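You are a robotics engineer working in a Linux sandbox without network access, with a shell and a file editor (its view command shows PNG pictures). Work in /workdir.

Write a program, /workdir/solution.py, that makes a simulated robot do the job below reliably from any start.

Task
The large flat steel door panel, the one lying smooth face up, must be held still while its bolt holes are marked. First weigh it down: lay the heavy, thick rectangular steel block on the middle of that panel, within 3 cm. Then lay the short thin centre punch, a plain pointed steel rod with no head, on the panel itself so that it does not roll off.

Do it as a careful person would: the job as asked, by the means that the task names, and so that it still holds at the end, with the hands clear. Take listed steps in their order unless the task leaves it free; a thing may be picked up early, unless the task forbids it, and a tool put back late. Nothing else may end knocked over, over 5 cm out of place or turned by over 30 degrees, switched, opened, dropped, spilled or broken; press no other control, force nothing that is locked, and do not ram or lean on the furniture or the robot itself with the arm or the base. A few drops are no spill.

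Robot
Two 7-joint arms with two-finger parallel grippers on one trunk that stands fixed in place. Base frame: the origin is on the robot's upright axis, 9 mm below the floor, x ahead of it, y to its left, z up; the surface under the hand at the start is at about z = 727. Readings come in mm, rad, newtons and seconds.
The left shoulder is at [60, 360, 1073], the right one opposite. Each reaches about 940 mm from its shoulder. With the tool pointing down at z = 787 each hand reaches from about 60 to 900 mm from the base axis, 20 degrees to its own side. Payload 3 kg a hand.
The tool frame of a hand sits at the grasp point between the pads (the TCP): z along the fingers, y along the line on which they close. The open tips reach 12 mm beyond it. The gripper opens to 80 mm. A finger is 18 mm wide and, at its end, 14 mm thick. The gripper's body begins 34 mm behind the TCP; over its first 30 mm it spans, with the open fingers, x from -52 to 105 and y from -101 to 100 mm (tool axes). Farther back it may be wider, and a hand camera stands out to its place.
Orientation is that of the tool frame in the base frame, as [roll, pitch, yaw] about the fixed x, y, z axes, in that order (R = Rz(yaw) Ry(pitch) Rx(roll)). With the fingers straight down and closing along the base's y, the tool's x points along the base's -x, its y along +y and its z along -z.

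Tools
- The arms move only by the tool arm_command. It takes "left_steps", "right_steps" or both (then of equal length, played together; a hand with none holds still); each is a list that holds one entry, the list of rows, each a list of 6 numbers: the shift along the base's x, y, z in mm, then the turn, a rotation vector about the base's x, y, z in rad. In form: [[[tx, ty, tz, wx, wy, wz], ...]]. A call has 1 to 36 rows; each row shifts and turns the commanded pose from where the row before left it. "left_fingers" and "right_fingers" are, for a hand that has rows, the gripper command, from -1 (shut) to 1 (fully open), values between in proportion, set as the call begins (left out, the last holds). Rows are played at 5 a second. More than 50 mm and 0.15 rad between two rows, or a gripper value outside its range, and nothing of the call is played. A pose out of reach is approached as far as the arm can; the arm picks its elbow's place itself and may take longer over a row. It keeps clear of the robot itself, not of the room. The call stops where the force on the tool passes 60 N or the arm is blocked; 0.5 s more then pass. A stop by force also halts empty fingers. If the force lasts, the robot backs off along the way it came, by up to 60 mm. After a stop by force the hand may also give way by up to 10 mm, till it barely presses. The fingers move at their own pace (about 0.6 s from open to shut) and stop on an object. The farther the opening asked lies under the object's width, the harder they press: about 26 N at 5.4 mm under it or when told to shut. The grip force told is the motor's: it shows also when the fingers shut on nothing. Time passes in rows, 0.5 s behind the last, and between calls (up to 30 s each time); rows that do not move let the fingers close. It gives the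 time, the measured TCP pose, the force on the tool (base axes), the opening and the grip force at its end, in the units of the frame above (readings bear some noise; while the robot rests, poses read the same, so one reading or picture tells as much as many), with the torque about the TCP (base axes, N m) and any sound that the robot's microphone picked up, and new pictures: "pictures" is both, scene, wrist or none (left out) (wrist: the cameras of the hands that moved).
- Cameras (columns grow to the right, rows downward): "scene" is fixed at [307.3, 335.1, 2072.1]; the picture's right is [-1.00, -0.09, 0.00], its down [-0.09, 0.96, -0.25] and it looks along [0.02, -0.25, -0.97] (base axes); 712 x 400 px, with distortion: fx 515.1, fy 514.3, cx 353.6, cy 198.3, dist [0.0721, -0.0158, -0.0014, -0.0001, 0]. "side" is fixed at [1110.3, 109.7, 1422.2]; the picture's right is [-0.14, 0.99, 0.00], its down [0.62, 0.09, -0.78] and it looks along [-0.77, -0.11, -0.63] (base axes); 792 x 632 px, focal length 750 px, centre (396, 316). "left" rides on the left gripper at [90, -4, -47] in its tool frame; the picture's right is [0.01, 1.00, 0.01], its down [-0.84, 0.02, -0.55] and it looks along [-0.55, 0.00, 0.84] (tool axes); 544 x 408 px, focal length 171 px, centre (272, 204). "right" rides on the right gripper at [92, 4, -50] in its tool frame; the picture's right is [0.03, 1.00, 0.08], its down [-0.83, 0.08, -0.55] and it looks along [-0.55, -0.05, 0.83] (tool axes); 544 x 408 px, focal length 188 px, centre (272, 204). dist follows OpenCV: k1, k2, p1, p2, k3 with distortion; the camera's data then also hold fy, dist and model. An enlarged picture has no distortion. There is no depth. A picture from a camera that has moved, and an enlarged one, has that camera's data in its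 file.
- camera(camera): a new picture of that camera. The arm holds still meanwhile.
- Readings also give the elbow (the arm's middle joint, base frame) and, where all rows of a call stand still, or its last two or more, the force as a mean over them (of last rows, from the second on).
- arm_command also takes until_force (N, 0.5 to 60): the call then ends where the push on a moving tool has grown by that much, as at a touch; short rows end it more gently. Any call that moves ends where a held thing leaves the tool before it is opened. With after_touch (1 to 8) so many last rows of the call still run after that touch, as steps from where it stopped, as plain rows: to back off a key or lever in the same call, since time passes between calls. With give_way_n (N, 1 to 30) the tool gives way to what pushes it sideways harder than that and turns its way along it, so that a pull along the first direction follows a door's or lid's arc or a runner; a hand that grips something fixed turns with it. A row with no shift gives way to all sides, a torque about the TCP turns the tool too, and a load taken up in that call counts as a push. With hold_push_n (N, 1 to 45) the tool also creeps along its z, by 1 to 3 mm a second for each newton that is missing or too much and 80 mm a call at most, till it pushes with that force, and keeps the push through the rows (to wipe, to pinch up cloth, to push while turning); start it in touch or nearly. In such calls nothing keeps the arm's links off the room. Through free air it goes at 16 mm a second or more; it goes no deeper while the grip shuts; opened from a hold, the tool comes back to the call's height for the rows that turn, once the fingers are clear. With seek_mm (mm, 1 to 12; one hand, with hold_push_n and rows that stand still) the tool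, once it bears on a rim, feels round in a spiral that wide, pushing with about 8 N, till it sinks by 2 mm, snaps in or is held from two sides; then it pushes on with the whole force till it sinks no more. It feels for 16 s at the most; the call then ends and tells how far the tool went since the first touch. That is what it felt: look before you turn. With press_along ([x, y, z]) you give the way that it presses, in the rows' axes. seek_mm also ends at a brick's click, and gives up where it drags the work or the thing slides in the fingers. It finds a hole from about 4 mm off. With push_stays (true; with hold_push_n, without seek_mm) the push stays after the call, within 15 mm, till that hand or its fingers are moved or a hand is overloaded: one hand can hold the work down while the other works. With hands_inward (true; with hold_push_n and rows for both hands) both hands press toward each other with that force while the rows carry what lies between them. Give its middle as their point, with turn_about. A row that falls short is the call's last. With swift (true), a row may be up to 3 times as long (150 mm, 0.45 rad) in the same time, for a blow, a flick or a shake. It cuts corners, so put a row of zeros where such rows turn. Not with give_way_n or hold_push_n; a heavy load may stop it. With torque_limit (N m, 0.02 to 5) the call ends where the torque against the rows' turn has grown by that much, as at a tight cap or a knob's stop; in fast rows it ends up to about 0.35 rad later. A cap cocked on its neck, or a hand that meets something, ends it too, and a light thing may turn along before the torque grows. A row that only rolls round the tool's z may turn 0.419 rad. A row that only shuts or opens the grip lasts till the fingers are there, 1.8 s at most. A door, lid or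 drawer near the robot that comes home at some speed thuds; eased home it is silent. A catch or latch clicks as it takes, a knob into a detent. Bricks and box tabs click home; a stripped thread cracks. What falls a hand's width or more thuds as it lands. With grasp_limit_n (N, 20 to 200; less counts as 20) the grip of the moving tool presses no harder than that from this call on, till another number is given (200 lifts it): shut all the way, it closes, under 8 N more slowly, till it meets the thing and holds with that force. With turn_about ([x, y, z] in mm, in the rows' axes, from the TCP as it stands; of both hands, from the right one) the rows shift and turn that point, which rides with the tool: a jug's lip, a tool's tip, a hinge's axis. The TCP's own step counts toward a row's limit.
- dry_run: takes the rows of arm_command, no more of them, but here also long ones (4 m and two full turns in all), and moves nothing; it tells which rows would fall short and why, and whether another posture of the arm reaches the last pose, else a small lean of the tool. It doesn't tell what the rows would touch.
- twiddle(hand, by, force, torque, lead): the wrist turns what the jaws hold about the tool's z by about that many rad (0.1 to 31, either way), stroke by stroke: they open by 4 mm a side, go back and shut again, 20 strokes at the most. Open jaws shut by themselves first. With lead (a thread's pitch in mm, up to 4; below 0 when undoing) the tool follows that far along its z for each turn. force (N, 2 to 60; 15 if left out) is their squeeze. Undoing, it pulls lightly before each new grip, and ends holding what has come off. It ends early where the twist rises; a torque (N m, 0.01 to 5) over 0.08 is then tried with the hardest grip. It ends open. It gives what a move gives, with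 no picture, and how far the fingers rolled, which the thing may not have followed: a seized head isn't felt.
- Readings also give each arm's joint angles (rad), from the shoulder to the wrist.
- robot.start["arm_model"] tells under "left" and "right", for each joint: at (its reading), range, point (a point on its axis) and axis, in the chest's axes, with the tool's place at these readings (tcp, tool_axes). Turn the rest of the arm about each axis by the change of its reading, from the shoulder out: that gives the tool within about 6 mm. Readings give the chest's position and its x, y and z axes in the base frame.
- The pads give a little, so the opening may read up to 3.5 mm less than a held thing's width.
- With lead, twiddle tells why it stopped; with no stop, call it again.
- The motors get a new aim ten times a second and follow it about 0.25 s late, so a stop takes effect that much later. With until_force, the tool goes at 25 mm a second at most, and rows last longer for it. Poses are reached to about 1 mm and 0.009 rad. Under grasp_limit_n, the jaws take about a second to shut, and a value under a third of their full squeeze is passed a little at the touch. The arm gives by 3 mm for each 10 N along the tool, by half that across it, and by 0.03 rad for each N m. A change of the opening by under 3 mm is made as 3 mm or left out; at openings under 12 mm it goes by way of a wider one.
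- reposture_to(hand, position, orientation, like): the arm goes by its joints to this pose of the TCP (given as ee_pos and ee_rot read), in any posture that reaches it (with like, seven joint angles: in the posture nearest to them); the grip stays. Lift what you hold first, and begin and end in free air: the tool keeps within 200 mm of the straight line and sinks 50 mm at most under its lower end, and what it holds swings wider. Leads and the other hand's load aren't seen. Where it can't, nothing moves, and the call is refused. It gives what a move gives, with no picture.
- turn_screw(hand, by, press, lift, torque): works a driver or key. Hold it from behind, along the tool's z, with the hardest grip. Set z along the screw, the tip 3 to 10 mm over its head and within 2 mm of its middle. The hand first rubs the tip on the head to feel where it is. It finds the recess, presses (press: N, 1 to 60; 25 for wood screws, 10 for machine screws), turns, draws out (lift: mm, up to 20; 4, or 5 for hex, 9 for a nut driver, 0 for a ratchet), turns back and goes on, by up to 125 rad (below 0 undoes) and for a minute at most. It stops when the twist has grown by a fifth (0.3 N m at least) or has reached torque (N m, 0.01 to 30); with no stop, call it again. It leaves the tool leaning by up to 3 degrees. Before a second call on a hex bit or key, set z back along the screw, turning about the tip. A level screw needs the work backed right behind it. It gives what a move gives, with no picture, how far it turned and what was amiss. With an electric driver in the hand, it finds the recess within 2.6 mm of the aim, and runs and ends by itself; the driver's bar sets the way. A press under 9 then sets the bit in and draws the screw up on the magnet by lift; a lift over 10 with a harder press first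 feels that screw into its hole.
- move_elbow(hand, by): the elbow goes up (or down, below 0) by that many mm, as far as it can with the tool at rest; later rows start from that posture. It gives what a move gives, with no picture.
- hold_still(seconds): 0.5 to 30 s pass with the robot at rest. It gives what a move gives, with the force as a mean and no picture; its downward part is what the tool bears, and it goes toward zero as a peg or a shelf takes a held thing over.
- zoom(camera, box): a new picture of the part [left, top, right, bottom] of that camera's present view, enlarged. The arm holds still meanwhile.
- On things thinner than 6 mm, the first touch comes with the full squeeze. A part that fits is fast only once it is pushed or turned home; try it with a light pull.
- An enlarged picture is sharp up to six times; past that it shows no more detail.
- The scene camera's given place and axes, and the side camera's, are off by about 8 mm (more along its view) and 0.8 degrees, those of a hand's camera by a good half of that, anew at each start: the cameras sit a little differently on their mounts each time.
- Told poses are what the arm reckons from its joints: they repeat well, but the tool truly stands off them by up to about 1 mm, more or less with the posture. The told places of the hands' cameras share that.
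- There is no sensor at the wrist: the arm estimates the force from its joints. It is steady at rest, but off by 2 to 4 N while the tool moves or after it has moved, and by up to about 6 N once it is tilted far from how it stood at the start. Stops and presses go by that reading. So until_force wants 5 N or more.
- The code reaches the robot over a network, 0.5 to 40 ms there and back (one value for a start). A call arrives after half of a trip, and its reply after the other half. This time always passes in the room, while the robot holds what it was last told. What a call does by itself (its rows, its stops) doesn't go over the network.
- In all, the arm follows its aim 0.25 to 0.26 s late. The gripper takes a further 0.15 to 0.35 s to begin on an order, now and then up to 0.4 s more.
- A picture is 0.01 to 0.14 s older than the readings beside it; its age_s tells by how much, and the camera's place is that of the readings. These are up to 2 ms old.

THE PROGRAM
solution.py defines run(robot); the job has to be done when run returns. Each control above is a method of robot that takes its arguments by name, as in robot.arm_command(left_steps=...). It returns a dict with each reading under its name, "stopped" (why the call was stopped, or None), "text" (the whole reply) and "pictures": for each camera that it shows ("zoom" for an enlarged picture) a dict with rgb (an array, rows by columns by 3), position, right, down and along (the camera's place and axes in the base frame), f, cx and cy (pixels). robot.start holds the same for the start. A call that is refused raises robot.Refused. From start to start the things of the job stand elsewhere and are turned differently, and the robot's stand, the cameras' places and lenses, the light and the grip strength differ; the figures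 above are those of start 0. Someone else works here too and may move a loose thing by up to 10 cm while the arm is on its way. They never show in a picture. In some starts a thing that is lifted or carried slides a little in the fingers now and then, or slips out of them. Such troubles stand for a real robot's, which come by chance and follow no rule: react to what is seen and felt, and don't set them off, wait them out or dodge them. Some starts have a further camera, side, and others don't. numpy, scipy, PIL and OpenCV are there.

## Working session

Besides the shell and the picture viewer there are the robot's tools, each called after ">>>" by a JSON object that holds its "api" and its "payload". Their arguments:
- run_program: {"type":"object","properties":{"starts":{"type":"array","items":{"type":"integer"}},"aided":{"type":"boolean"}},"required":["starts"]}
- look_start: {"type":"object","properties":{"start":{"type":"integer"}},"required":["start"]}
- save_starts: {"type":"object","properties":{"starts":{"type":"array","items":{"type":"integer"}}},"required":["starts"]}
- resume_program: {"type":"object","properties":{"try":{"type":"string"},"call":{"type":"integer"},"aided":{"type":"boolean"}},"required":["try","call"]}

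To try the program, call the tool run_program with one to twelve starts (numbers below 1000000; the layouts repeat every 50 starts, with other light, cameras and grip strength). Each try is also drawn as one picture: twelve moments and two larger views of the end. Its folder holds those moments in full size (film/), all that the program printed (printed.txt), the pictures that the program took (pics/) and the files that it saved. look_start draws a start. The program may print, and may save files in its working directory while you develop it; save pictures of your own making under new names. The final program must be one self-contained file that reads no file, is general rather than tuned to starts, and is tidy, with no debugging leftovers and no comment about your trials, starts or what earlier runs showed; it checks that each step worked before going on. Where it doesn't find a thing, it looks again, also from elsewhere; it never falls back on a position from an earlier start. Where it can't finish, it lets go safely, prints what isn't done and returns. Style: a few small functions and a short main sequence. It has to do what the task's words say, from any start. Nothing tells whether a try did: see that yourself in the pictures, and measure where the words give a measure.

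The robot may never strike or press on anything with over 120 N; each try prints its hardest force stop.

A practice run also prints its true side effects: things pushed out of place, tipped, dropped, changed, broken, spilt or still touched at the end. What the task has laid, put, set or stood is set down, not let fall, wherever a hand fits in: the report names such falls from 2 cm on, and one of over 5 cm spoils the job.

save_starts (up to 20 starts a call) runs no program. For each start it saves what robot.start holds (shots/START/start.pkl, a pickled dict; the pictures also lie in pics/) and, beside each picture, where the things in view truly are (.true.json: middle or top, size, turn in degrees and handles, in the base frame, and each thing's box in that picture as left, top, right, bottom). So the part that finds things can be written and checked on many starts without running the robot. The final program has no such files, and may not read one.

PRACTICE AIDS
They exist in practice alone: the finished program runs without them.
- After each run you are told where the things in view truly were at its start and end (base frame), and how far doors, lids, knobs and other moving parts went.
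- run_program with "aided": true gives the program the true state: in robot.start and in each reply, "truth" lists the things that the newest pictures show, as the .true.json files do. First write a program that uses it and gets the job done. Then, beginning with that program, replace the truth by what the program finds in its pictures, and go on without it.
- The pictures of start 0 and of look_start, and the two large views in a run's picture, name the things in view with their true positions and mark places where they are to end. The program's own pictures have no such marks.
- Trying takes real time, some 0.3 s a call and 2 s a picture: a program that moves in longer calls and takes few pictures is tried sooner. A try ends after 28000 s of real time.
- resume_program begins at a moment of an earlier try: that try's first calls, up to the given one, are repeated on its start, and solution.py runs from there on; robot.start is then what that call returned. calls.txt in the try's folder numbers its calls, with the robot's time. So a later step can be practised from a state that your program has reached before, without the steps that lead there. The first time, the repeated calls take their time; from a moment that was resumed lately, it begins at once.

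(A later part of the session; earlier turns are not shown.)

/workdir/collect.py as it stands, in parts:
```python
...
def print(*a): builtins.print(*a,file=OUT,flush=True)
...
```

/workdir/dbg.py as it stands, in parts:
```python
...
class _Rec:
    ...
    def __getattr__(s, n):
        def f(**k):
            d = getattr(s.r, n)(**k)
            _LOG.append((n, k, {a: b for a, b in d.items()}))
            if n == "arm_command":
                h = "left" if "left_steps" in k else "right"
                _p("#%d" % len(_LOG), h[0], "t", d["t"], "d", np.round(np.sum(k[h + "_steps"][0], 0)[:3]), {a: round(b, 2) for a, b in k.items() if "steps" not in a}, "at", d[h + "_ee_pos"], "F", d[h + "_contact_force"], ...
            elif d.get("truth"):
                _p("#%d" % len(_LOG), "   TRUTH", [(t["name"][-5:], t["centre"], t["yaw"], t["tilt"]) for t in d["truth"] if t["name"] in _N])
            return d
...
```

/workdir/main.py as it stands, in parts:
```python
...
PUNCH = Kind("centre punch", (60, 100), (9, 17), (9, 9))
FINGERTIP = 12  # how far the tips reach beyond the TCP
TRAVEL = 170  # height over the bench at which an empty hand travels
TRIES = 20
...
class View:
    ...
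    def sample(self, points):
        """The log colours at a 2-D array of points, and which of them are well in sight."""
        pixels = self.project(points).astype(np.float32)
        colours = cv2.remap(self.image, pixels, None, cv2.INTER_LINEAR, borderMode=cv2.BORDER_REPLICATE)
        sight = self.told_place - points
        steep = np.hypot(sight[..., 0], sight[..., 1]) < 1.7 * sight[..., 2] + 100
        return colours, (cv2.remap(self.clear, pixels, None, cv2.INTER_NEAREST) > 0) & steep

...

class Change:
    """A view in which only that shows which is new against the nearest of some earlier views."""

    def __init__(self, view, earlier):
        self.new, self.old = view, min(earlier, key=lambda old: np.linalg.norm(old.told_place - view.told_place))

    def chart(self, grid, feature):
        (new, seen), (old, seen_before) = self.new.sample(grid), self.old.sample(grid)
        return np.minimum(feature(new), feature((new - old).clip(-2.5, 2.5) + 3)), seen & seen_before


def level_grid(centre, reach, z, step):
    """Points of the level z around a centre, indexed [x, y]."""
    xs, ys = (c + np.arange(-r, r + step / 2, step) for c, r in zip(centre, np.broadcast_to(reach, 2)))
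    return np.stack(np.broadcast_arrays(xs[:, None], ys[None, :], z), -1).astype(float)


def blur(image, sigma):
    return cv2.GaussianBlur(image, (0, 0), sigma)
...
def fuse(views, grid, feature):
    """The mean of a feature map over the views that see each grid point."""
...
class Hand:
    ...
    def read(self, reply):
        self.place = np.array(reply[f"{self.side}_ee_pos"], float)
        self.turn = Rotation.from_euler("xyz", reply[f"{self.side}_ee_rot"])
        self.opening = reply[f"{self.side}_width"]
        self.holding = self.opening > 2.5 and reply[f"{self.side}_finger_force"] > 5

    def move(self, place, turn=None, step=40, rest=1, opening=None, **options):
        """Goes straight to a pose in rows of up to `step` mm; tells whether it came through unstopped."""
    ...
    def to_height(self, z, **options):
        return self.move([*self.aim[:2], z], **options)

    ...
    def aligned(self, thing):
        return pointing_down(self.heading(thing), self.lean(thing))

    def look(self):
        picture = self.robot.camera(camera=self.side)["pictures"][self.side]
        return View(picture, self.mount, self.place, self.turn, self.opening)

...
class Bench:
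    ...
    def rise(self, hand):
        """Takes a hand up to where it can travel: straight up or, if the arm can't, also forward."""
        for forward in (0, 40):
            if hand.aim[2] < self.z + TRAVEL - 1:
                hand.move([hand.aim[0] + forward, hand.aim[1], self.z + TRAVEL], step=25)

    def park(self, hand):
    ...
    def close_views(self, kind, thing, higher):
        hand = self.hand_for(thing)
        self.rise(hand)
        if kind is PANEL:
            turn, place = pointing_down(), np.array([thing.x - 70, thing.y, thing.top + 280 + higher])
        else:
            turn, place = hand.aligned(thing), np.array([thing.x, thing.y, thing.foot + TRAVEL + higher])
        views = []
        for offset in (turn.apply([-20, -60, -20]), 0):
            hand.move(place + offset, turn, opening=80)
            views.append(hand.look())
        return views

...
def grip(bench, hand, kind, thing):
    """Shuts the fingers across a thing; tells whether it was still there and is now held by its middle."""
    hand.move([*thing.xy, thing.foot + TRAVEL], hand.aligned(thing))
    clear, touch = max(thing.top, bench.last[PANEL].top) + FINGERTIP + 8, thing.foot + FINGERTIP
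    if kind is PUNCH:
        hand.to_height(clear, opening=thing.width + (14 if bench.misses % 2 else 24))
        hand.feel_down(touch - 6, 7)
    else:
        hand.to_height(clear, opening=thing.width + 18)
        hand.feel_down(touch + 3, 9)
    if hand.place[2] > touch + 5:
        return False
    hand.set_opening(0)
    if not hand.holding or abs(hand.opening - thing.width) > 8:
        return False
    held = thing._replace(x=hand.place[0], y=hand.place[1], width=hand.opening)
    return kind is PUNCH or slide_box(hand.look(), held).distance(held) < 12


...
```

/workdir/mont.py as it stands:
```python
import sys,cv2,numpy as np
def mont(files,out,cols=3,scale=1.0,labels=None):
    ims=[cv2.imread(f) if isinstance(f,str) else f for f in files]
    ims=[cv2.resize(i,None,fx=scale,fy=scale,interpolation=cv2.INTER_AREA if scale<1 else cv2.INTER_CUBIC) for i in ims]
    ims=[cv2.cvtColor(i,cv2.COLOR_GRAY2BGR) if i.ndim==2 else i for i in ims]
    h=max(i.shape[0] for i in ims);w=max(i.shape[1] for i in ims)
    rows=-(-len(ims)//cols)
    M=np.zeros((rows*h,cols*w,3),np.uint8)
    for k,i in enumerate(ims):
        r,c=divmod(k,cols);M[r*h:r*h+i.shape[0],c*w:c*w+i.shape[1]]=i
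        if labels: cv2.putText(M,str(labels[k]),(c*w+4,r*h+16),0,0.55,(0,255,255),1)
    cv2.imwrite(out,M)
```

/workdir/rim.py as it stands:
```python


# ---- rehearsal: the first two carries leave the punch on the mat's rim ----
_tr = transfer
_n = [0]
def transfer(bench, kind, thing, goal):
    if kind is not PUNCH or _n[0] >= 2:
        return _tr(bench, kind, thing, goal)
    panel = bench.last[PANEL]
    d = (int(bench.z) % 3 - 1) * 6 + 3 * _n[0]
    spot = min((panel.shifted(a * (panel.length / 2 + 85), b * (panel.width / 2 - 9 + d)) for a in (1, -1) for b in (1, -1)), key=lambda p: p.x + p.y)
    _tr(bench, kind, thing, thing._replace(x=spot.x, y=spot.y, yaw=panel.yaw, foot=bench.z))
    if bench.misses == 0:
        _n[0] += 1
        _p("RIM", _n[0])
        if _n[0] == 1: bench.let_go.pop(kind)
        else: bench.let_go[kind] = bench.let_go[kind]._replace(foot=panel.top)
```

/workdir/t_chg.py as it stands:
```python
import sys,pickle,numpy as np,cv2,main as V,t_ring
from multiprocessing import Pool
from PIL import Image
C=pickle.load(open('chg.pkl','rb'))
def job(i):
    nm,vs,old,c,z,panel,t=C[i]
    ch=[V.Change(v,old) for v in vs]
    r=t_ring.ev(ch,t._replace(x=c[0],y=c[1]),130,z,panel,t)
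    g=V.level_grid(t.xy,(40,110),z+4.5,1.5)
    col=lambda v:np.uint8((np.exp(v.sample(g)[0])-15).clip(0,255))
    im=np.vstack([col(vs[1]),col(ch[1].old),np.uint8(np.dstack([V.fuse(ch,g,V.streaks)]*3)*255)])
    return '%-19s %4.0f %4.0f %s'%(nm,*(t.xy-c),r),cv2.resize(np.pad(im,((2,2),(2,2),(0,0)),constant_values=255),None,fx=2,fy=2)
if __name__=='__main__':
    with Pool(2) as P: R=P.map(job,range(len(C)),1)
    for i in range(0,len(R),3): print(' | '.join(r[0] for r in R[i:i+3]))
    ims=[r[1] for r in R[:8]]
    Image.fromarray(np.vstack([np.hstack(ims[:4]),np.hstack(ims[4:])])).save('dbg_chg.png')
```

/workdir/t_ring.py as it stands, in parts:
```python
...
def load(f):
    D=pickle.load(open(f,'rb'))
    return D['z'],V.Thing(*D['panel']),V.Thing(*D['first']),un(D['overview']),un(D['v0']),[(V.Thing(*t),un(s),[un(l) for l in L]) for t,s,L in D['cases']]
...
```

```bash
cd /workdir && python3 - <<'E'
import pickle,numpy as np
st,log=pickle.load(open('runs/020_start41/log.pkl','rb'))
m=st['arm_model']['right'];print(m['range'],m['point'][0],st['chest position'] if 'chest position' in st else [k for k in st])
for i in list(range(56,68))+[77,79,81,82]:
    n,k,r=log[i-1]
    if n!='arm_command' or 'right_steps' not in k: continue
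    j=[v for a,v in r.items() if a.startswith('right_joint')][0]
    print(i,r['right_ee_pos'],r['right_ee_rot'],j,r['right_elbow'],len(k['right_steps'][0]))
    if i in (61,62,65): print('    ',[l for l in r['text'].split('\n') if l and not l.startswith(("t:", "left_", "right_", "chest","left joints","right joints"))])
E
grep -l "NOTE" runs/*/out.txt | while read f; do echo -n "$f:$(grep -c 'NOTE' $f) "; done; ls *.py | tr '\n' ' '
```

```text
[[-2.86234, 2.86234], [-1.72788, 1.72788], [-2.86234, 2.86234], [0.10472, 3.03687], [-2.86234, 2.86234], [-0.57596, 3.12414], [-3.64774, 2.07694]] [60.0, -360.0, 0.0] [-0.3, -0.2, 1073.1]
56 [418.2, -407.5, 756.0] [-3.142, 0.0, -1.634] [-0.096, 0.333, -0.007, 2.782, 0.12, 0.026, -1.73] [241.0, -377.9, 1345.0] 5
57 [418.4, -407.5, 773.0] [-3.142, 0.001, -1.634] [-0.077, 0.264, -0.028, 2.801, 0.11, 0.077, -1.721] [221.0, -374.8, 1357.0] 3
58 [300.0, -406.7, 773.2] [3.14, 0.0, -1.647] [-0.532, 0.227, 0.621, 3.028, 1.077, -0.148, -2.491] [202.0, -388.1, 1366.0] 7
59 [299.6, -406.5, 755.7] [3.14, 0.0, -1.647] [-0.663, 0.374, 0.695, 3.009, 0.99, -0.283, -2.468] [230.0, -424.9, 1344.1] 32
60 [299.8, -406.6, 755.8] [3.14, 0.002, -1.647] [-0.663, 0.372, 0.695, 3.009, 0.99, -0.281, -2.468] [230.0, -424.9, 1344.1] 5
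61 [299.4, -406.0, 846.4] [3.14, 0.0, -1.647] [-1.48, 0.469, 1.541, 2.796, 2.143, -0.567, -3.658] [154.8, -497.1, 1353.9] 8
     ['right hand out of reach, approached as far as the arm can: row 5 (row 5: joint 6, 7 at its end (1 is at the shoulder); short by 21.0 mm and 0.0 rad)']
62 [300.1, -406.2, 847.6] [-3.135, 0.0, -1.648] [-1.492, 0.464, 1.557, 2.8, 2.142, -0.56, -3.655] [153.2, -494.9, 1355.2] 5
     ['right hand out of reach, approached as far as the arm can: row 1 (row 1: joint 6, 7 at its end (1 is at the shoulder); short by 18.0 mm and 0.0 rad)']
63 [300.3, -405.2, 849.5] [-3.135, 0.0, -1.648] [-1.501, 0.468, 1.571, 2.798, 2.149, -0.569, -3.656] [152.0, -496.1, 1354.9] 4
64 [301.6, -405.2, 850.8] [-3.131, -0.003, -1.649] [-1.503, 0.461, 1.58, 2.798, 2.149, -0.567, -3.649] [152.0, -494.1, 1356.1] 4
65 [305.2, -403.8, 851.9] [-3.124, -0.005, -1.649] [-1.496, 0.461, 1.58, 2.793, 2.145, -0.569, -3.644] [153.1, -493.8, 1355.9] 6
     ['right hand out of reach, approached as far as the arm can: row 1 (row 1: joint 6, 7 at its end (1 is at the shoulder); short by 35.0 mm and 0.0 rad)']
67 [308.7, -403.1, 853.3] [-3.124, -0.005, -1.649] [-1.485, 0.469, 1.573, 2.782, 2.147, -0.579, -3.644] [154.0, -494.9, 1354.9] 5
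77 [354.4, -422.3, 883.3] [-3.103, -0.003, -2.178] [-1.367, 0.288, 1.342, 2.548, 2.557, -0.574, -3.641] [160.7, -449.0, 1371.0] 13
79 [376.1, -418.7, 893.4] [-3.109, 0.012, -2.499] [-0.951, 0.178, 0.862, 2.44, 2.859, -0.571, -3.646] [174.1, -411.9, 1374.9] 9
81 [375.0, -418.3, 895.1] [-3.108, 0.012, -2.498] [-0.963, 0.169, 0.871, 2.443, 2.871, -0.574, -3.66] [172.3, -411.1, 1376.2] 2
82 [378.8, -419.2, 897.1] [-3.101, 0.019, -2.498] [-0.969, 0.169, 0.878, 2.435, 2.871, -0.574, -3.66] [172.3, -411.1, 1376.2] 3
runs/008_start19/out.txt:1 runs/009_start22/out.txt:1 runs/012_start24/out.txt:1 runs/012_start26/out.txt:1 runs/013_start24/out.txt:1 runs/014_start22/out.txt:24 runs/014_start31/out.txt:1 runs/014_start32/out.txt:12 runs/020_start41/out.txt:36 carry.py chg.py collect.py data.py dbg.py drop.py main.py main_t.py main_v1.py main_v2.py main_v3.py main_v4.py main_v5.py mont.py probe_tail.py rec.py rim.py ring.py solution.py solution_prev.py summ.py t45.py t49.py t49b.py t49c.py t_all.py t_box.py t_box2.py t_bx.py t_bx2.py t_bx3.py t_cal.py t_cal40.py t_chg.py t_chg2.py t_dbg.py t_feat.py t_fp.py t_fp2.py t_grip.py t_lean.py t_lv.py t_lv2.py t_miss.py t_o.py t_pb.py t_ring.py t_rod.py t_see.py t_show.py t_single.py t_var.py t_w.py t_w2.py variants.py vis.py 
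```

```bash
cd /workdir && cat t_lean.py | cut -c1-220; cat > t_reach.py <<'E'
import pickle,glob,json,numpy as np
from scipy.spatial.transform import Rotation as R
from scipy.optimize import least_squares
st,log=pickle.load(open('runs/020_start41/log.pkl','rb'))
m=st['arm_model']['right']
def fk(q):
    Rm,t=np.eye(3),np.zeros(3)
    for a,p,ax,qi in zip(m['at'],m['point'],m['axis'],q):
        r=R.from_rotvec(np.array(ax)*(qi-a)).as_matrix();t=t+Rm@(np.array(p)-r@p);Rm=Rm@r
    return Rm@m['tcp']+t+[0,0,1073],Rm@np.array(m['tool_axes']).T
def ik(r,z,tilt):
    def f(x):
        p,A=fk([0,x[0],0,x[1],0,x[2],0]);return [p[0]-60-r,p[2]-z,300*(np.arctan2(A[0,2],-A[2,2])-tilt)]
    s=least_squares(f,[0,2.5,.6]);return s.x
for tilt in (0,.15,.3):
    print('tips tilted outward',tilt)
    for z in (730,780,830,880,930,1000,1070):
        print(z,' '.join('r%d %.2f/%.2f'%(r,*ik(r,z,tilt)[1:]) for r in (200,220,240,260,280,300,330)))
P=[]
for f in glob.glob('shots/*/pics/*right.true.json')+glob.glob('shots/*/*right.true.json'):
    d=json.load(open(f));d=d if isinstance(d,list) else d.get('things',[])
    P+=[t['centre'] for t in d if t['name']=='centre punch']
P=np.array(P);print(len(P),sorted(P[:,[0,2]].round().astype(int).tolist())[:10])
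E
python3 t_reach.py
```

```text
import main as V, rec, numpy as np, cv2, data
from mont import mont
ims=[]
def thin2(colours):
    grey = V.blur(colours.mean(2), 0.6)
    ground = cv2.medianBlur(np.uint8(grey * 45), 23).astype(np.float32) / 45
    dark = cv2.morphologyEx(grey, cv2.MORPH_OPEN, np.ones((1, 5)))
    depth = cv2.morphologyEx(dark, cv2.MORPH_BLACKHAT, np.ones((1, 13)))
    return depth ** 2 / (depth ** 2 + 0.2 ** 2)
for d,ns in (('009_start22',(61,63,67)),('009_start21',(72,175,177)),('008_start18',(65,)),('009_start20',(135,))):
    W,z,panel=rec.load(V,d)
    for v in W:
        if v.n not in ns: continue
        t=v.truth['centre punch'];c=t['centre']
        r=V.Thing(c[0],c[1],np.radians(t['yaw']+(90 if t['tilt']>80 else 0)),80,9,c[2]-4,9)
        g=r.at(1.5*np.arange(-52,53)[:,None],1.5*np.arange(-20,21),c[2])
        col,_=v.sample(g)
        ims.append(np.hstack([data.show(col)]+[np.uint8(np.dstack([f(col)]*3)*255) for f in (V.thin_dark,thin2)]))
mont(ims,'v/lean.png',4,2.6)
tips tilted outward 0
730 r200 3.15/-0.49 r220 3.11/-0.42 r240 3.06/-0.35 r260 3.02/-0.29 r280 2.97/-0.24 r300 2.92/-0.19 r330 2.84/-0.12
780 r200 3.26/-0.21 r220 3.21/-0.16 r240 3.15/-0.12 r260 3.10/-0.08 r280 3.04/-0.04 r300 2.99/-0.01 r330 2.90/0.04
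830 r200 3.34/0.20 r220 3.27/0.19 r240 3.21/0.18 r260 3.15/0.19 r280 3.09/0.20 r300 3.03/0.21 r330 2.94/0.23
880 r200 3.35/0.66 r220 3.29/0.57 r240 3.22/0.51 r260 3.16/0.48 r280 3.10/0.46 r300 3.04/0.44 r330 2.95/0.44
930 r200 3.30/0.99 r220 3.24/0.88 r240 3.18/0.80 r260 3.13/0.74 r280 3.07/0.70 r300 3.01/0.67 r330 2.92/0.64
1000 r200 3.15/1.27 r220 3.11/1.18 r240 3.07/1.10 r260 3.02/1.04 r280 2.97/0.99 r300 2.92/0.95 r330 2.84/0.90
1070 r200 2.98/1.45 r220 2.94/1.38 r240 2.91/1.32 r260 2.87/1.26 r280 2.83/1.21 r300 2.79/1.17 r330 2.72/1.13
tips tilted outward 0.15
730 r200 3.16/-0.83 r220 3.13/-0.74 r240 3.09/-0.66 r260 3.05/-0.59 r280 3.01/-0.52 r300 2.96/-0.46 r330 2.89/-0.38
780 r200 3.29/-0.57 r220 3.25/-0.50 r240 3.20/-0.43 r260 3.15/-0.38 r280 3.10/-0.33 r300 3.05/-0.28 r330 2.97/-0.22
830 r200 3.41/-0.08 r220 3.35/-0.09 r240 3.29/-0.08 r260 3.23/-0.07 r280 3.17/-0.06 r300 3.11/-0.04 r330 3.02/-0.01
880 r200 3.47/0.62 r220 3.39/0.43 r240 3.32/0.34 r260 3.26/0.28 r280 3.19/0.25 r300 3.13/0.23 r330 3.04/0.22
930 r200 3.42/1.03 r220 3.35/0.83 r240 3.29/0.70 r260 3.23/0.60 r280 3.17/0.54 r300 3.11/0.49 r330 3.02/0.45
1000 r200 3.25/1.25 r220 3.21/1.13 r240 3.17/1.02 r260 3.12/0.93 r280 3.07/0.86 r300 3.02/0.80 r330 2.94/0.74
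1070 r200 3.06/1.39 r220 3.03/1.30 r240 3.00/1.22 r260 2.96/1.15 r280 2.93/1.09 r300 2.88/1.04 r330 2.82/0.98
tips tilted outward 0.3
730 r200 4.08/0.77 r220 3.12/-1.07 r240 3.09/-0.98 r260 3.06/-0.90 r280 3.02/-0.83 r300 2.98/-0.76 r330 2.92/-0.66
780 r200 3.93/0.81 r220 3.25/-0.88 r240 3.22/-0.79 r260 3.18/-0.71 r280 3.13/-0.64 r300 3.09/-0.58 r330 3.01/-0.50
830 r200 3.78/0.81 r220 3.39/-0.47 r240 3.33/-0.43 r260 3.28/-0.40 r280 3.22/-0.37 r300 3.17/-0.33 r330 3.08/-0.29
880 r200 3.61/0.72 r220 3.49/0.28 r240 3.41/0.11 r260 3.34/0.04 r280 3.27/-0.00 r300 3.21/-0.02 r330 3.12/-0.03
930 r200 3.61/1.55 r220 3.73/1.96 r240 3.40/0.61 r260 3.33/0.46 r280 3.27/0.36 r300 3.21/0.30 r330 3.12/0.24
1000 r200 3.86/2.95 r220 3.32/1.11 r240 3.27/0.96 r260 3.23/0.83 r280 3.18/0.73 r300 3.13/0.66 r330 3.05/0.57
1070 r200 3.14/1.35 r220 3.12/1.24 r240 3.10/1.14 r260 3.06/1.05 r280 3.03/0.97 r300 2.99/0.91 r330 2.92/0.82
33 [[423, 824], [433, 752], [443, 799], [446, 841], [452, 753], [455, 741], [460, 728], [460, 812], [468, 733], [469, 751]]
```

```bash
cd /workdir && python3 - <<'E'
s=open('main.py').read()
def rep(a,b):
    global s
    assert s.count(a)==1,a
    s=s.replace(a,b)
a=s.index('class Change:');b=s.index('def level_grid')
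s=s[:a]+'''class Change:
    """A view in which only that shows which is new against earlier views of the ground."""

    def __init__(self, view, earlier):
        self.view = view
        self.earlier = sorted(earlier, key=lambda old: np.linalg.norm(old.told_place - view.told_place))[:8]

    def chart(self, grid, feature):
        colours, seen = self.view.sample(grid)
        rays = grid - self.view.told_place
        ground = grid - rays / rays[..., 2:] * PUNCH.heights[0] / 2
        values = feature(colours)
        for old, seen_before in (view.sample(ground) for view in self.earlier):
            np.minimum(values, feature((colours - old).clip(-2.5, 2.5) + 3), out=values, where=seen_before)
        return values, seen


'''+s[b:]
rep('''    def look(self):
''','''    def roomy(self, place, turn):
        """This place, moved out from the shoulder as far as the elbow needs to stay off its stop."""
        outward = (place - turn.apply([0, 0, WRIST]))[:2] - self.shoulder
        return place + np.r_[outward * max(315 / np.linalg.norm(outward) - 1, 0), 0]

    def look(self):
''')
rep('''TRAVEL = 170''','''WRIST = 230  # how far the wrist lies behind the TCP
TRAVEL = 170''')
rep('''        """Takes a hand up to where it can travel: straight up or, if the arm can't, also forward."""
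        for forward in (0, 40):
            if hand.aim[2] < self.z + TRAVEL - 1:
                hand.move([hand.aim[0] + forward, hand.aim[1], self.z + TRAVEL], step=25)
''','''        """Takes a hand up to where it can travel and, if the arm can't get there, also forward."""
        for forward in (0, 40):
            if hand.aim[2] < self.z + TRAVEL - 1:
                hand.move(hand.roomy([hand.aim[0] + forward, hand.aim[1], self.z + TRAVEL], hand.aim_turn), step=25)
''')
rep('''hand.move(place + offset, turn, opening=80)''','''hand.move(hand.roomy(place + offset, turn), turn, opening=80)''')
rep('''    hand.move([*thing.xy, thing.foot + TRAVEL], hand.aligned(thing))
''','''    turn = hand.aligned(thing)
    hand.move(hand.roomy([*thing.xy, thing.foot + TRAVEL], turn), turn)
''')
rep("hand.to_height(clear, opening=thing.width + (14","hand.move([*thing.xy, clear], opening=thing.width + (14")
rep("hand.to_height(clear, opening=thing.width + 18)","hand.move([*thing.xy, clear], opening=thing.width + 18)")
open('main.py','w').write(s)
E
sed -i 's/ch\[1\].old/ch[1].earlier[0]/' t_chg.py; python3 t_chg.py; grep -l '"centre punch"' shots/*/pics/*right.true.json shots/*/*right.true.json 2>/dev/null | while read f; do python3 -c "
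import json,sys
d=json.load(open('$f'));d=d if isinstance(d,list) else d.get('things',[])
c=[t['centre'] for t in d if t['name']=='centre punch'][0]
if c[0]<450: print('$f',c)"; done
```

```text
020_start41#80       -77    9  0.12/-0.26 | 020_start44#73      -108  -11  0.27/-0.61 | 020_start44#92         6   -8  0.17/-0.51
020_start44#104        5   -7  0.12/-0.50 | 020_start49#94         0   -0 -9.00/-0.39 | 020_start49#106     -113   18  0.31/-0.20
018_start49          -98  -20  0.30/-0.63 | 019_start13.0        -94  -10  0.38/-2.38 | 019_start13.0ov      -94  -10  0.38/-0.39
019_start13.1       -110  -10  0.31/-2.39 | 019_start13.1ov     -110  -10  0.28/-1.44 | 019_start13.2        -82  -56  0.45/-1.00
019_start13.3         -8  -99  0.46/-1.00 | 019_start13.4         75  -63  0.42/-1.00 | 019_start13.5        100   -0  0.37/-1.00
019_start13.6         28   47  0.17/-0.23 | 019_start2/.0        -79   16  0.16/-0.55 | 019_start2/.0ov      -79   16  0.14/-0.43
019_start37.0        -76  -37  0.44/-0.88 | 019_start37.0ov      -76  -37  0.43/-0.88 | 019_start46.0        -94  -10  0.46/-0.45
019_start46.0ov      -94  -10  0.46/-0.83 | 019_start46.1       -110   -8  0.36/-0.28 | 019_start46.1ov     -110   -8  0.26/-0.38
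019_start46.2        -82  -56  0.48/-0.42 | 019_start46.3         -8  -99  0.48/-0.23 | 019_start46.4         77  -63  0.46/-0.43
019_start46.5        100    2  0.45/-0.17 | 019_start46.6         91   45  0.39/-0.29 | 019_start46.7         21   53  0.42/-0.29
019_start49.0         88  -24  0.36/-1.00 | 019_start49.0ov       88  -24  0.36/-0.81
shots/11/pics/000_right.true.json [446.0, -472.0, 841.0]
shots/21/pics/000_right.true.json [423.0, -400.0, 824.0]
shots/31/pics/000_right.true.json [443.0, -468.0, 799.0]
shots/32/pics/000_right.true.json [433.0, -369.0, 752.0]
```

View /workdir/dbg_chg.png

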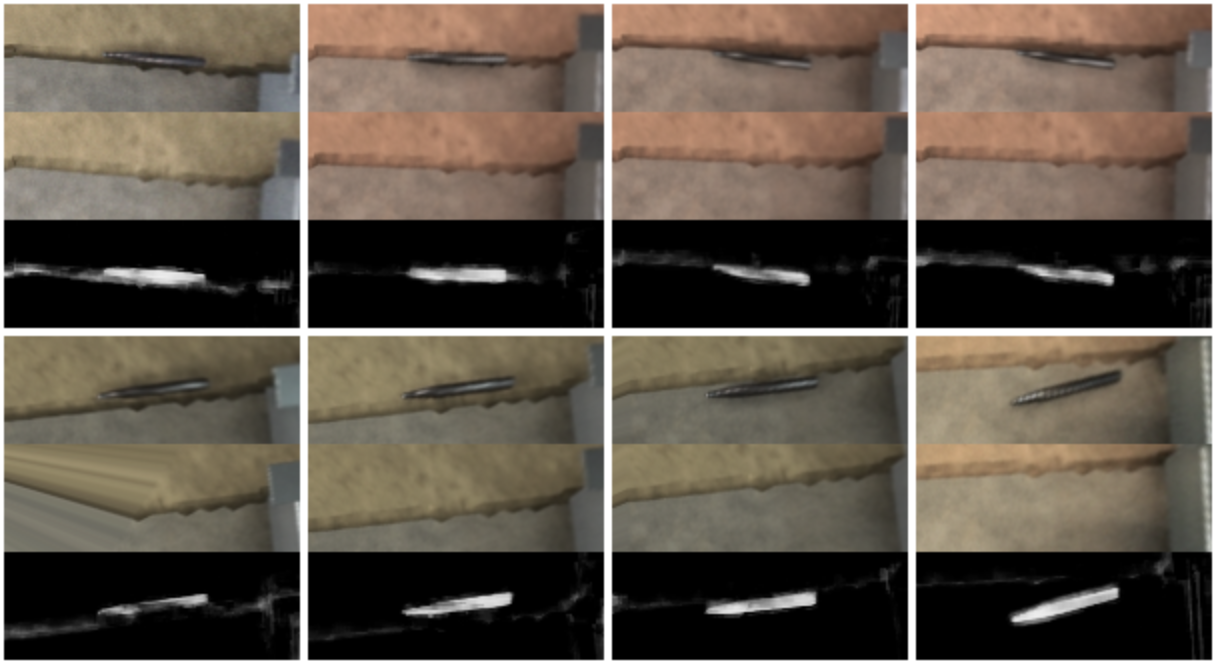

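```bash
cd /workdir && cat > t_chg3.py <<'E'
import pickle,numpy as np,cv2,main as V
from PIL import Image
nm,vs,old,c,z,panel,t=pickle.load(open('chg.pkl','rb'))[4]
g=V.level_grid(t.xy,(30,70),z+4.5,1.5);ims=[]
for v in vs:
    print(v.n,v.tcp,v.truth['centre punch']['centre'],v.truth['centre punch']['yaw'])
    ims.append(np.vstack([np.uint8((np.exp(v.sample(g)[0])-15).clip(0,255))]+[np.uint8(np.dstack([V.fuse([w],g,V.streaks)]*3)*255) for w in (v,V.Change(v,old))]))
Image.fromarray(cv2.resize(np.hstack(ims),None,fx=2.2,fy=2.2)).save('dbg_chg.png')
E
python3 t_chg3.py
```

```text
84 [ 446.6 -316.9 1037. ] [390.0, -344.0, 820.0] 7.0
86 [ 389.6 -343.6 1016.8] [390.0, -344.0, 820.0] 7.0
88 [ 446.2 -316.7 1106.4] [390.0, -344.0, 820.0] 7.0
90 [ 389.5 -343.7 1087.3] [390.0, -344.0, 820.0] 7.0
92 [ 416.3 -401.  1037.7] [390.0, -344.0, 820.0] 7.0
94 [ 389.5 -343.9 1018. ] [390.0, -344.0, 820.0] 7.0
```

View /workdir/dbg_chg.png

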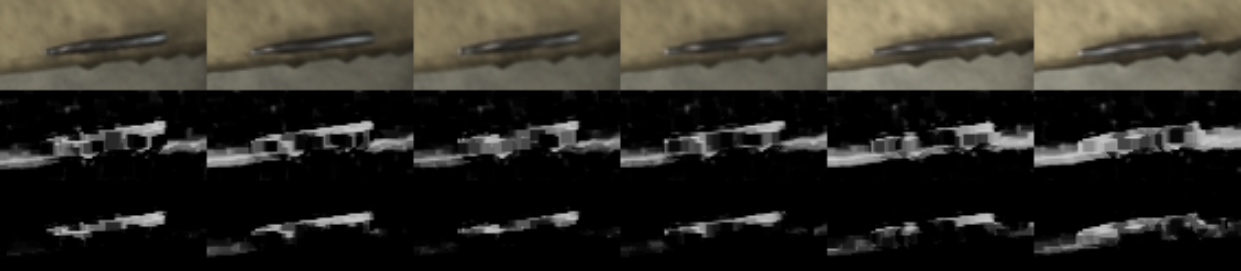

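```bash
cd /workdir && sed -i 's/^        values = feature(colours)$/        values = cv2.dilate(feature(colours), np.ones((7, 7)))/' main.py && python3 t_chg.py && python3 - <<'E'
s=open('rim.py').read()
s=s.replace("    _tr(bench, kind, thing, thing._replace(x=spot.x,","    if not _n[0]: _n.append(thing.x - 100)\n    _tr(bench, kind, thing, thing._replace(x=max(spot.x, min(_n[1], 350)),")
open('rim.py','w').write(s)
s=open('dbg.py').read()
s=s.replace('''"w", d[h + "_width"],''','''"Q", [v for a, v in d.items() if a.startswith(h + "_joint")][0], "w", d[h + "_width"],''')
open('dbg2.py','w').write(s)
E
cat main.py dbg2.py rim.py > solution.py
```

```text
020_start41#80       -77    9  0.14/-0.50 | 020_start44#73      -108  -11  0.31/-0.61 | 020_start44#92         6   -8  0.19/-0.50
020_start44#104        5   -7  0.14/-0.50 | 020_start49#94         0   -0  0.07/-0.40 | 020_start49#106     -113   18  0.35/-0.20
018_start49          -98  -20  0.30/-0.62 | 019_start13.0        -94  -10  0.38/-2.38 | 019_start13.0ov      -94  -10  0.38/-1.56
019_start13.1       -110  -10  0.32/-2.39 | 019_start13.1ov     -110  -10  0.29/-0.44 | 019_start13.2        -82  -56  0.45/-1.00
019_start13.3         -8  -99  0.46/-1.90 | 019_start13.4         75  -63  0.42/-1.00 | 019_start13.5        100   -0  0.37/-1.00
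019_start13.6         28   47  0.17/-0.43 | 019_start2/.0        -79   16  0.17/-0.56 | 019_start2/.0ov      -79   16  0.15/-0.50
019_start37.0        -76  -37  0.44/-0.36 | 019_start37.0ov      -76  -37  0.44/-0.65 | 019_start46.0        -94  -10  0.47/-0.18
019_start46.0ov      -94  -10  0.46/-0.18 | 019_start46.1       -110   -8  0.35/-0.21 | 019_start46.1ov     -110   -8  0.24/-0.21
019_start46.2        -82  -56  0.48/-0.22 | 019_start46.3         -8  -99  0.48/-0.22 | 019_start46.4         77  -63  0.46/-0.40
019_start46.5        100    2  0.45/-0.38 | 019_start46.6         91   45  0.40/-0.21 | 019_start46.7         21   53  0.42/-0.11
019_start49.0         88  -24  0.36/-1.00 | 019_start49.0ov       88  -24  0.36/-0.81
```

>>> {"api": "run_program", "payload": {"starts": [21,41,44], "aided": true}}

```text
start 21: the program ran to its end; ended at 218 s after 119 calls; force stops 0; side effects: none; picture: runs/021_start21/film.png
truly, at the start (base frame, mm): steel backing bar middle [410.0, 395.0, 834.0], turned 1.0 degrees; steel cabinet door panel middle [491.0, -52.0, 836.0], turned -96.0 degrees; centre punch middle [423.0, -400.0, 824.0], turned -13.0 degrees; old punched disc middle [612.0, 248.0, 820.0], turned -6.0 degrees; punched disc middle [659.0, 277.0, 820.0], turned -45.0 degrees; punched disc middle [606.0, 260.0, 820.0], turned -26.0 degrees; punched disc middle [645.0, 288.0, 820.0], turned -51.0 degrees; punched disc middle [664.0, 299.0, 820.0], turned -48.0 degrees; old punched disc middle [643.0, 305.0, 820.0], turned -103.0 degrees; punched disc middle [603.0, 288.0, 820.0], turned -44.0 degrees; punched disc middle [573.0, 252.0, 820.0], turned -42.0 degrees; punched disc middle [605.0, 302.0, 820.0], turned -26.0 degrees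; punched disc middle [592.0, 293.0, 820.0], turned 161.0 degrees; old punched disc middle [628.0, 315.0, 820.0], turned -128.0 degrees; punched disc middle [555.0, 231.0, 820.0], turned -50.0 degrees; old punched disc middle [578.0, 290.0, 820.0], turned -79.0 degrees
truly, at the end (base frame, mm): steel backing bar middle [494.0, -51.0, 867.0], turned -6.0 degrees; steel cabinet door panel middle [491.0, -52.0, 836.0], turned -96.0 degrees; centre punch middle [459.0, -213.0, 857.0], turned -5.0 degrees; sheet offcut middle [499.0, -649.0, 825.0], turned -104.0 degrees; black hinge middle [465.0, -659.0, 823.0], turned -152.0 degrees; hinge leaf middle [446.0, -671.0, 826.0], turned to 0.0 degrees (shut 0.0, open -180.0); black hinge middle [449.0, -672.0, 824.0], turned -117.0 degrees; hinge leaf middle [475.0, -676.0, 826.0], turned to -16.9 degrees (shut 0.0, open -180.0); hinge leaf middle [511.0, -664.0, 823.0], turned to 0.0 degrees (shut 0.0, open -180.0); hinge leaf middle [410.0, -686.0, 831.0], turned to -87.7 degrees (shut 0.0, open -180.0); black hinge middle [476.0, -677.0, 821.0], turned -154.0 degrees; hinge leaf middle [510.0, -686.0, 832.0], turned to 0.0 degrees (shut 0.0, open -180.0); black hinge middle [395.0, -679.0, 826.0], turned -153.0 degrees; black hinge middle [407.0, -679.0, 821.0], turned -156.0 degrees; hinge leaf middle [397.0, -681.0, 824.0], turned to 0.0 degrees (shut 0.0, open -180.0); black hinge middle [511.0, -688.0, 830.0], turned -146.0 degrees
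truly, parts that move: front bolt guide slides from 30 (shut) to 88 (open) mm: 43 at the start, 30.1 to 48.3 on the way, 43 at the end; hinge leaf turns from 0 (shut) to -180 (open) degrees: 0 at the start, 0 to 0 on the way, 0 at the end; hinge leaf turns from 0 (shut) to -180 (open) degrees: -16.9 at the start, -16.9 to -16.9 on the way, -16.9 at the end; hinge leaf turns from 0 (shut) to -180 (open) degrees: 0 at the start, 0 to 0 on the way, 0 at the end; hinge leaf turns from 0 (shut) to -180 (open) degrees: -87.7 at the start, -87.7 to -87.7 on the way, -87.7 at the end; hinge leaf turns from 0 (shut) to -180 (open) degrees: 0 at the start, 0 to 0 on the way, 0 at the end; hinge leaf turns from 0 (shut) to -180 (open) degrees: 0 at the start, 0 to 0 on the way, 0 at the end; hinge leaf turns from 0 (shut) to -180 (open) degrees: 0 at the start, 0 to 0 on the way, 0 at the end
The centre punch slipped out on the way.
Done.

start 41: the program ran to its end; ended at 242 s after 130 calls; force stops 0; side effects: none; picture: runs/021_start41/film.png
truly, at the start (base frame, mm): steel backing bar middle [370.0, 452.0, 756.0], turned 8.0 degrees; steel cabinet door panel middle [465.0, -98.0, 759.0], turned -94.0 degrees; centre punch middle [420.0, -411.0, 747.0], turned -5.0 degrees; punched disc middle [499.0, 199.0, 744.0], turned -76.0 degrees; punched disc middle [516.0, 250.0, 744.0], turned -78.0 degrees; punched disc middle [509.0, 260.0, 744.0], turned -52.0 degrees; old punched disc middle [474.0, 229.0, 744.0], turned -45.0 degrees; old punched disc middle [487.0, 273.0, 744.0], turned -75.0 degrees; old punched disc middle [518.0, 317.0, 744.0], turned -56.0 degrees; old punched disc middle [429.0, 223.0, 744.0], turned -21.0 degrees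; ball-pein hammer middle [606.0, -473.0, 755.0], turned 35.0 degrees; hole punch middle [724.0, -164.0, 751.0], turned -55.0 degrees; spare bolt guide middle [644.0, -496.0, 748.0], turned 1.0 degrees; pencil stub middle [760.0, -321.0, 746.0], turned 163.0 degrees; short door panel middle [808.0, 441.0, 850.0], turned -90.0 degrees; short door panel middle [798.0, 414.0, 808.0], turned -88.0 degrees
truly, at the end (base frame, mm): steel backing bar middle [466.0, -97.0, 787.0], turned -4.0 degrees; steel cabinet door panel middle [465.0, -98.0, 759.0], turned -94.0 degrees; centre punch middle [456.0, -216.0, 778.0], turned -4.0 degrees; sheet offcut middle [484.0, -644.0, 748.0], turned -102.0 degrees; front bolt guide middle [641.0, -568.0, 789.0], slid to 39.4 (shut 28.0, open 81.0); small tin middle [375.0, 665.0, 772.0], turned -94.0 degrees; spare bolt guide middle [635.0, -625.0, 802.0], turned -74.0 degrees; black hinge middle [455.0, -654.0, 747.0], turned -151.0 degrees; hinge leaf middle [438.0, -667.0, 750.0], turned to 0.0 degrees (shut 0.0, open -180.0); hinge leaf middle [464.0, -670.0, 749.0], turned to -18.1 degrees (shut 0.0, open -180.0); black hinge middle [440.0, -668.0, 748.0], turned -116.0 degrees; hinge leaf middle [497.0, -658.0, 747.0], turned to 0.0 degrees (shut 0.0, open -180.0); hinge leaf middle [497.0, -679.0, 757.0], turned to 0.0 degrees (shut 0.0, open -180.0); rivet snap middle [579.0, -631.0, 757.0], turned 144.0 degrees; black hinge middle [498.0, -660.0, 744.0], turned -134.0 degrees; black hinge middle [498.0, -682.0, 755.0], turned -143.0 degrees
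truly, parts that move: front bolt guide slides from 28 (shut) to 81 (open) mm: 39.4 at the start, 27.6 to 80.1 on the way, 39.4 at the end; rear bolt guide slides from -81 (shut) to -20 (open) mm: -68.7 at the start, -68.7 to -56.9 on the way, -68.7 at the end; hinge leaf turns from 0 (shut) to -180 (open) degrees: 0 at the start, 0 to 0 on the way, 0 at the end; left drawer slides from 0 (shut) to 314 (open) mm: 0 at the start, 0 to 0 on the way, 0 at the end; kitchen scale tare button slides from 0 (shut) to 2 (open) mm: -0 at the start, -0 to -0 on the way, -0 at the end; hinge leaf turns from 0 (shut) to -180 (open) degrees: -86.8 at the start, -86.8 to -86.8 on the way, -86.8 at the end; hinge leaf turns from 0 (shut) to -180 (open) degrees: 0 at the start, 0 to 0 on the way, 0 at the end; hinge leaf turns from 0 (shut) to -180 (open) degrees: 0 at the start, 0 to 0 on the way, 0 at the end
Done.

start 44: the program ran to its end; ended at 235 s after 122 calls; force stops 0; side effects: none; picture: runs/021_start44/film.png
truly, at the start (base frame, mm): 
truly, at the end (base frame, mm): steel backing bar middle [527.0, -103.0, 791.0], turned -1.0 degrees; steel cabinet door panel middle [525.0, -104.0, 763.0], turned -92.0 degrees; centre punch middle [521.0, -226.0, 782.0], turned -2.0 degrees; small tin middle [402.0, 654.0, 776.0], turned -92.0 degrees; hinge leaf middle [492.0, -688.0, 758.0], turned to -86.6 degrees (shut 0.0, open -180.0); black hinge middle [478.0, -683.0, 754.0], turned -149.0 degrees; hinge leaf middle [523.0, -673.0, 754.0], turned to 0.0 degrees (shut 0.0, open -180.0); black hinge middle [540.0, -660.0, 751.0], turned -148.0 degrees; black hinge middle [489.0, -682.0, 749.0], turned -151.0 degrees; hinge leaf middle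 [464.0, -697.0, 754.0], turned to 0.0 degrees (shut 0.0, open -180.0); sheet offcut middle [570.0, -649.0, 753.0], turned -100.0 degrees; hinge leaf middle [475.0, -707.0, 757.0], turned to 0.0 degrees (shut 0.0, open -180.0); black hinge middle [476.0, -705.0, 756.0], turned -43.0 degrees; hinge leaf middle [447.0, -705.0, 754.0], turned to 0.0 degrees (shut 0.0, open -180.0); hinge leaf middle [550.0, -675.0, 754.0], turned to -16.7 degrees (shut 0.0, open -180.0); black hinge middle [449.0, -707.0, 752.0], turned -142.0 degrees
truly, parts that move: front bolt guide slides from 28 (shut) to 81 (open) mm: 39.4 at the start, 27.6 to 80 on the way, 27.8 at the end; hinge leaf turns from 0 (shut) to -180 (open) degrees: 0 at the start, 0 to 0 on the way, 0 at the end; hinge leaf turns from 0 (shut) to -180 (open) degrees: -86.6 at the start, -86.6 to -86.6 on the way, -86.6 at the end; hinge leaf turns from 0 (shut) to -180 (open) degrees: 0 at the start, 0 to 0 on the way, 0 at the end; hinge leaf turns from 0 (shut) to -180 (open) degrees: 0 at the start, 0 to 0 on the way, 0 at the end; hinge leaf turns from 0 (shut) to -180 (open) degrees: 0 at the start, 0 to 0 on the way, 0 at the end; hinge leaf turns from 0 (shut) to -180 (open) degrees: -16.7 at the start, -16.7 to -16.7 on the way, -16.7 at the end; hinge leaf turns from 0 (shut) to -180 (open) degrees: -58.8 at the start, -58.8 to -58.8 on the way, -58.8 at the end
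Done.
```

```bash
cd /workdir && cp main.py solution.py; for d in runs/021_*; do echo $d; awk '/find_rods 2/{p=1} p' $d/out.txt | grep -E "RIM|find_rods 6|NOTE" | sed 's/ F \[.* Q / Q /' | cut -c1-200 | head -9; done
```

```text
runs/021_start21
RIM 1
RIM 2
       find_rods 6 0.26 (323.5 -378.4 yaw 85 L74 W9 f820 h9) -0.40 (301.1 -563.4 yaw -72 L82 W9 f820 h9)
       find_rods 6 -0.07 (327.8 -390.9 yaw 84 L70 W9 f850 h9) -0.71 (166.8 -341.2 yaw -39 L106 W9 f850 h9)
runs/021_start41
#62 r t 133.7 d [ 50.  -9. 156.] {} at [341.9, -410.5, 827.1] Q [-1.204, 0.517, 1.255, 2.66, 2.091, -0.571, -3.658] w 22.6 0.1  NOTE right hand out of reach, approached as far as the arm can: row 4 (r
#63 r t 134.5 d [40.  0. 85.] {} at [342.6, -409.5, 828.9] Q [-1.213, 0.506, 1.267, 2.663, 2.093, -0.564, -3.655] w 22.6 0.1  NOTE right hand out of reach, approached as far as the arm can: row 1 (row
RIM 1
#64 r t 135.2 d [30. -5. 83.] {} at [344.0, -409.6, 831.1] Q [-1.223, 0.51, 1.278, 2.658, 2.1, -0.572, -3.663] w 22.6 0.0  NOTE right hand out of reach, approached as far as the arm can: row 1 (row 1:
#65 r t 135.9 d [40.  0. 81.] {} at [344.4, -408.9, 832.4] Q [-1.216, 0.492, 1.281, 2.665, 2.096, -0.564, -3.648] w 22.6 0.1  NOTE right hand out of reach, approached as far as the arm can: row 1 (row
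#66 r t 137.4 d [137.  17. 100.] {'right_fingers': 1.0} at [347.5, -407.8, 834.2] Q [-1.213, 0.499, 1.285, 2.655, 2.101, -0.576, -3.646] w 79.9 0.1  NOTE right hand out of reach, approached as far as 
#68 r t 138.2 d [73. -1. 78.] {'right_fingers': 1.0} at [348.6, -407.2, 835.2] Q [-1.216, 0.489, 1.292, 2.658, 2.1, -0.567, -3.639] w 79.9 0.1  NOTE right hand out of reach, approached as far as the a
#70 r t 139.2 d [28. -4. 77.] {} at [349.8, -407.1, 837.9] Q [-1.229, 0.492, 1.306, 2.653, 2.108, -0.576, -3.651] w 79.9 0.1  NOTE right hand out of reach, approached as far as the arm can: row 1 (row
#71 r t 140.0 d [40.  0. 74.] {} at [350.6, -406.3, 840.1] Q [-1.237, 0.482, 1.318, 2.656, 2.112, -0.569, -3.648] w 79.9 0.1  NOTE right hand out of reach, approached as far as the arm can: row 1 (row
runs/021_start44
RIM 1
       find_rods 6 0.30 (382.2 -422.0 yaw 88 L76 W9 f748 h9) -0.24 (487.4 -323.8 yaw -3 L86 W9 f748 h9)
       find_rods 6 -0.08 (402.4 -430.6 yaw 87 L66 W9 f781 h9) -0.49 (434.5 -594.8 yaw -24 L98 W9 f781 h9)
RIM 2
       find_rods 6 0.18 (378.5 -416.8 yaw 88 L87 W9 f748 h9) -0.33 (383.9 -585.5 yaw -66 L69 W9 f748 h9)
       find_rods 6 -0.63 (376.6 -573.0 yaw -62 L70 W9 f781 h9) -0.65 (388.9 -588.4 yaw -40 L64 W9 f781 h9)
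```

```bash
cd /workdir && for d in 41 21; do echo $d; awk '/find_rods 2/{p=1} p' runs/021_start$d/out.txt | grep " r t " | sed -E 's/ t [0-9.]+ d .* at / /; s/ F \[.* Q / /; s/ w .*NOTE.*/ SHORT/; s/ w .*//' | awk -v d=$d '(d==41 && (NR>=5 && NR<=9 || NR>=17 && NR<=42)) || (d==21 && NR>=5 && NR<=18)'; done
```

```text
41
#57 r [420.1, -408.1, 755.6] [-0.098, 0.335, -0.007, 2.775, 0.12, 0.033, -1.735]
#58 r [419.7, -408.2, 772.8] [-0.08, 0.265, -0.028, 2.796, 0.11, 0.082, -1.724]
#59 r [319.1, -406.3, 773.4] [-0.326, 0.192, 0.351, 3.035, 0.717, -0.098, -2.197]
#60 r [319.7, -406.3, 755.8] [-0.415, 0.304, 0.412, 3.011, 0.674, -0.19, -2.189]
#61 r [319.7, -406.3, 755.7] [-0.415, 0.304, 0.41, 3.011, 0.674, -0.19, -2.189]
#71 r the shoulder); short by 18.0 mm and 0.0 rad)
#72 r the shoulder); short by 33.0 mm and 0.017 rad)
#74 r the shoulder); short by 37.0 mm and 0.017 rad)
#76 r the shoulder); short by 23.0 mm and 0.0 rad)
#77 r the shoulder); short by 17.0 mm and 0.0 rad)
#78 r the shoulder); short by 8.0 mm and 0.07 rad)
#80 r the shoulder); short by 5.0 mm and 0.087 rad)
#82 r the shoulder); short by 3.0 mm and 0.07 rad)
#83 r [319.0, -407.4, 796.6] [-0.616, 0.278, 0.677, 2.724, 2.258, -0.246, -2.936]
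#84 r [318.9, -407.1, 761.3] [-0.033, 0.337, 0.134, 2.724, 2.176, -0.077, -2.78]
#85 r [318.8, -407.1, 757.0] [0.01, 0.353, 0.091, 2.717, 2.189, -0.059, -2.791]
#86 r [318.9, -407.1, 757.0] [0.014, 0.353, 0.087, 2.717, 2.19, -0.059, -2.793]
#87 r [319.0, -407.3, 774.6] [-0.237, 0.295, 0.346, 2.754, 2.091, -0.138, -2.702]
#88 r [320.2, -405.5, 774.2] [-0.857, 0.428, 0.909, 2.782, 1.81, -0.304, -3.314]
#89 r [320.5, -406.1, 757.0] [-0.312, 0.346, 0.403, 2.786, 1.798, -0.099, -3.225]
#90 r [320.4, -406.0, 757.0] [-0.312, 0.346, 0.403, 2.786, 1.798, -0.099, -3.225]
#91 r [370.3, -416.3, 912.7] [1.89, 0.981, -1.887, 2.878, 1.141, 1.107, -2.477]
#92 r [381.4, -390.5, 967.5] [1.979, 1.091, -2.035, 2.812, 1.004, 1.281, -2.353]
#94 r [369.4, -414.3, 946.8] [1.932, 1.049, -2.002, 2.857, 1.035, 1.211, -2.431]
#96 r [381.4, -390.5, 1037.7] [1.981, 1.145, -2.218, 2.717, 0.843, 1.443, -2.318]
#98 r [369.7, -414.6, 1017.1] [1.953, 1.122, -2.206, 2.775, 0.853, 1.381, -2.386]
#100 r [341.1, -467.0, 959.4] [1.532, 1.299, -1.878, 2.688, 0.915, 1.597, -1.084]
#102 r [320.1, -404.7, 946.4] [1.78, 1.388, -1.887, 2.791, 0.97, 1.681, -0.955]
#104 r [369.9, -414.9, 911.0] [1.848, 1.077, -1.84, 2.866, 1.192, 1.201, -2.517]
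#105 r [320.7, -405.2, 796.6] [1.735, 0.956, -1.361, 2.955, 1.658, 0.967, -2.691]
#106 r [320.6, -405.0, 761.4] [1.604, 0.984, -1.18, 2.899, 1.803, 0.948, -2.763]
21
#55 r [422.3, -397.7, 831.8] [-0.024, 0.033, -0.077, 2.834, 0.021, 0.274, -1.463]
#56 r [421.8, -397.7, 849.0] [-0.026, -0.033, -0.079, 2.841, 0.002, 0.335, -1.449]
#57 r [323.0, -381.8, 849.3] [-1.045, -0.78, 1.408, 3.032, 1.295, 0.803, -2.358]
#58 r [323.2, -381.7, 831.9] [-1.138, -0.716, 1.522, 3.012, 1.372, 0.733, -2.41]
#59 r [323.2, -381.7, 831.9] [-1.138, -0.716, 1.52, 3.012, 1.372, 0.731, -2.416]
#60 r [372.0, -386.0, 990.3] [-1.016, -1.035, 0.963, 2.831, 0.845, 1.23, -2.218]
#61 r [485.7, -391.5, 1010.5] [-1.353, -0.806, 1.192, 2.487, 0.815, 1.171, -2.042]
#63 r [423.0, -397.6, 990.0] [-1.192, -0.909, 1.08, 2.691, 0.86, 1.164, -2.11]
#65 r [486.1, -391.8, 1080.4] [-1.318, -0.84, 1.044, 2.386, 0.723, 1.337, -2.014]
#67 r [422.8, -397.3, 1060.1] [-1.175, -0.97, 0.923, 2.592, 0.744, 1.344, -2.082]
#69 r [428.3, -459.2, 1011.0] [-1.548, -1.138, 1.15, 2.588, 0.995, 1.41, -0.819]
#71 r [421.8, -396.9, 991.2] [-1.367, -1.22, 1.178, 2.656, 1.065, 1.436, -0.696]
#73 r [372.9, -385.7, 990.8] [-1.025, -1.047, 0.969, 2.829, 0.855, 1.239, -2.241]
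#74 r [324.4, -382.0, 870.6] [-1.016, -0.99, 1.363, 3.032, 1.293, 1.018, -2.377]
```

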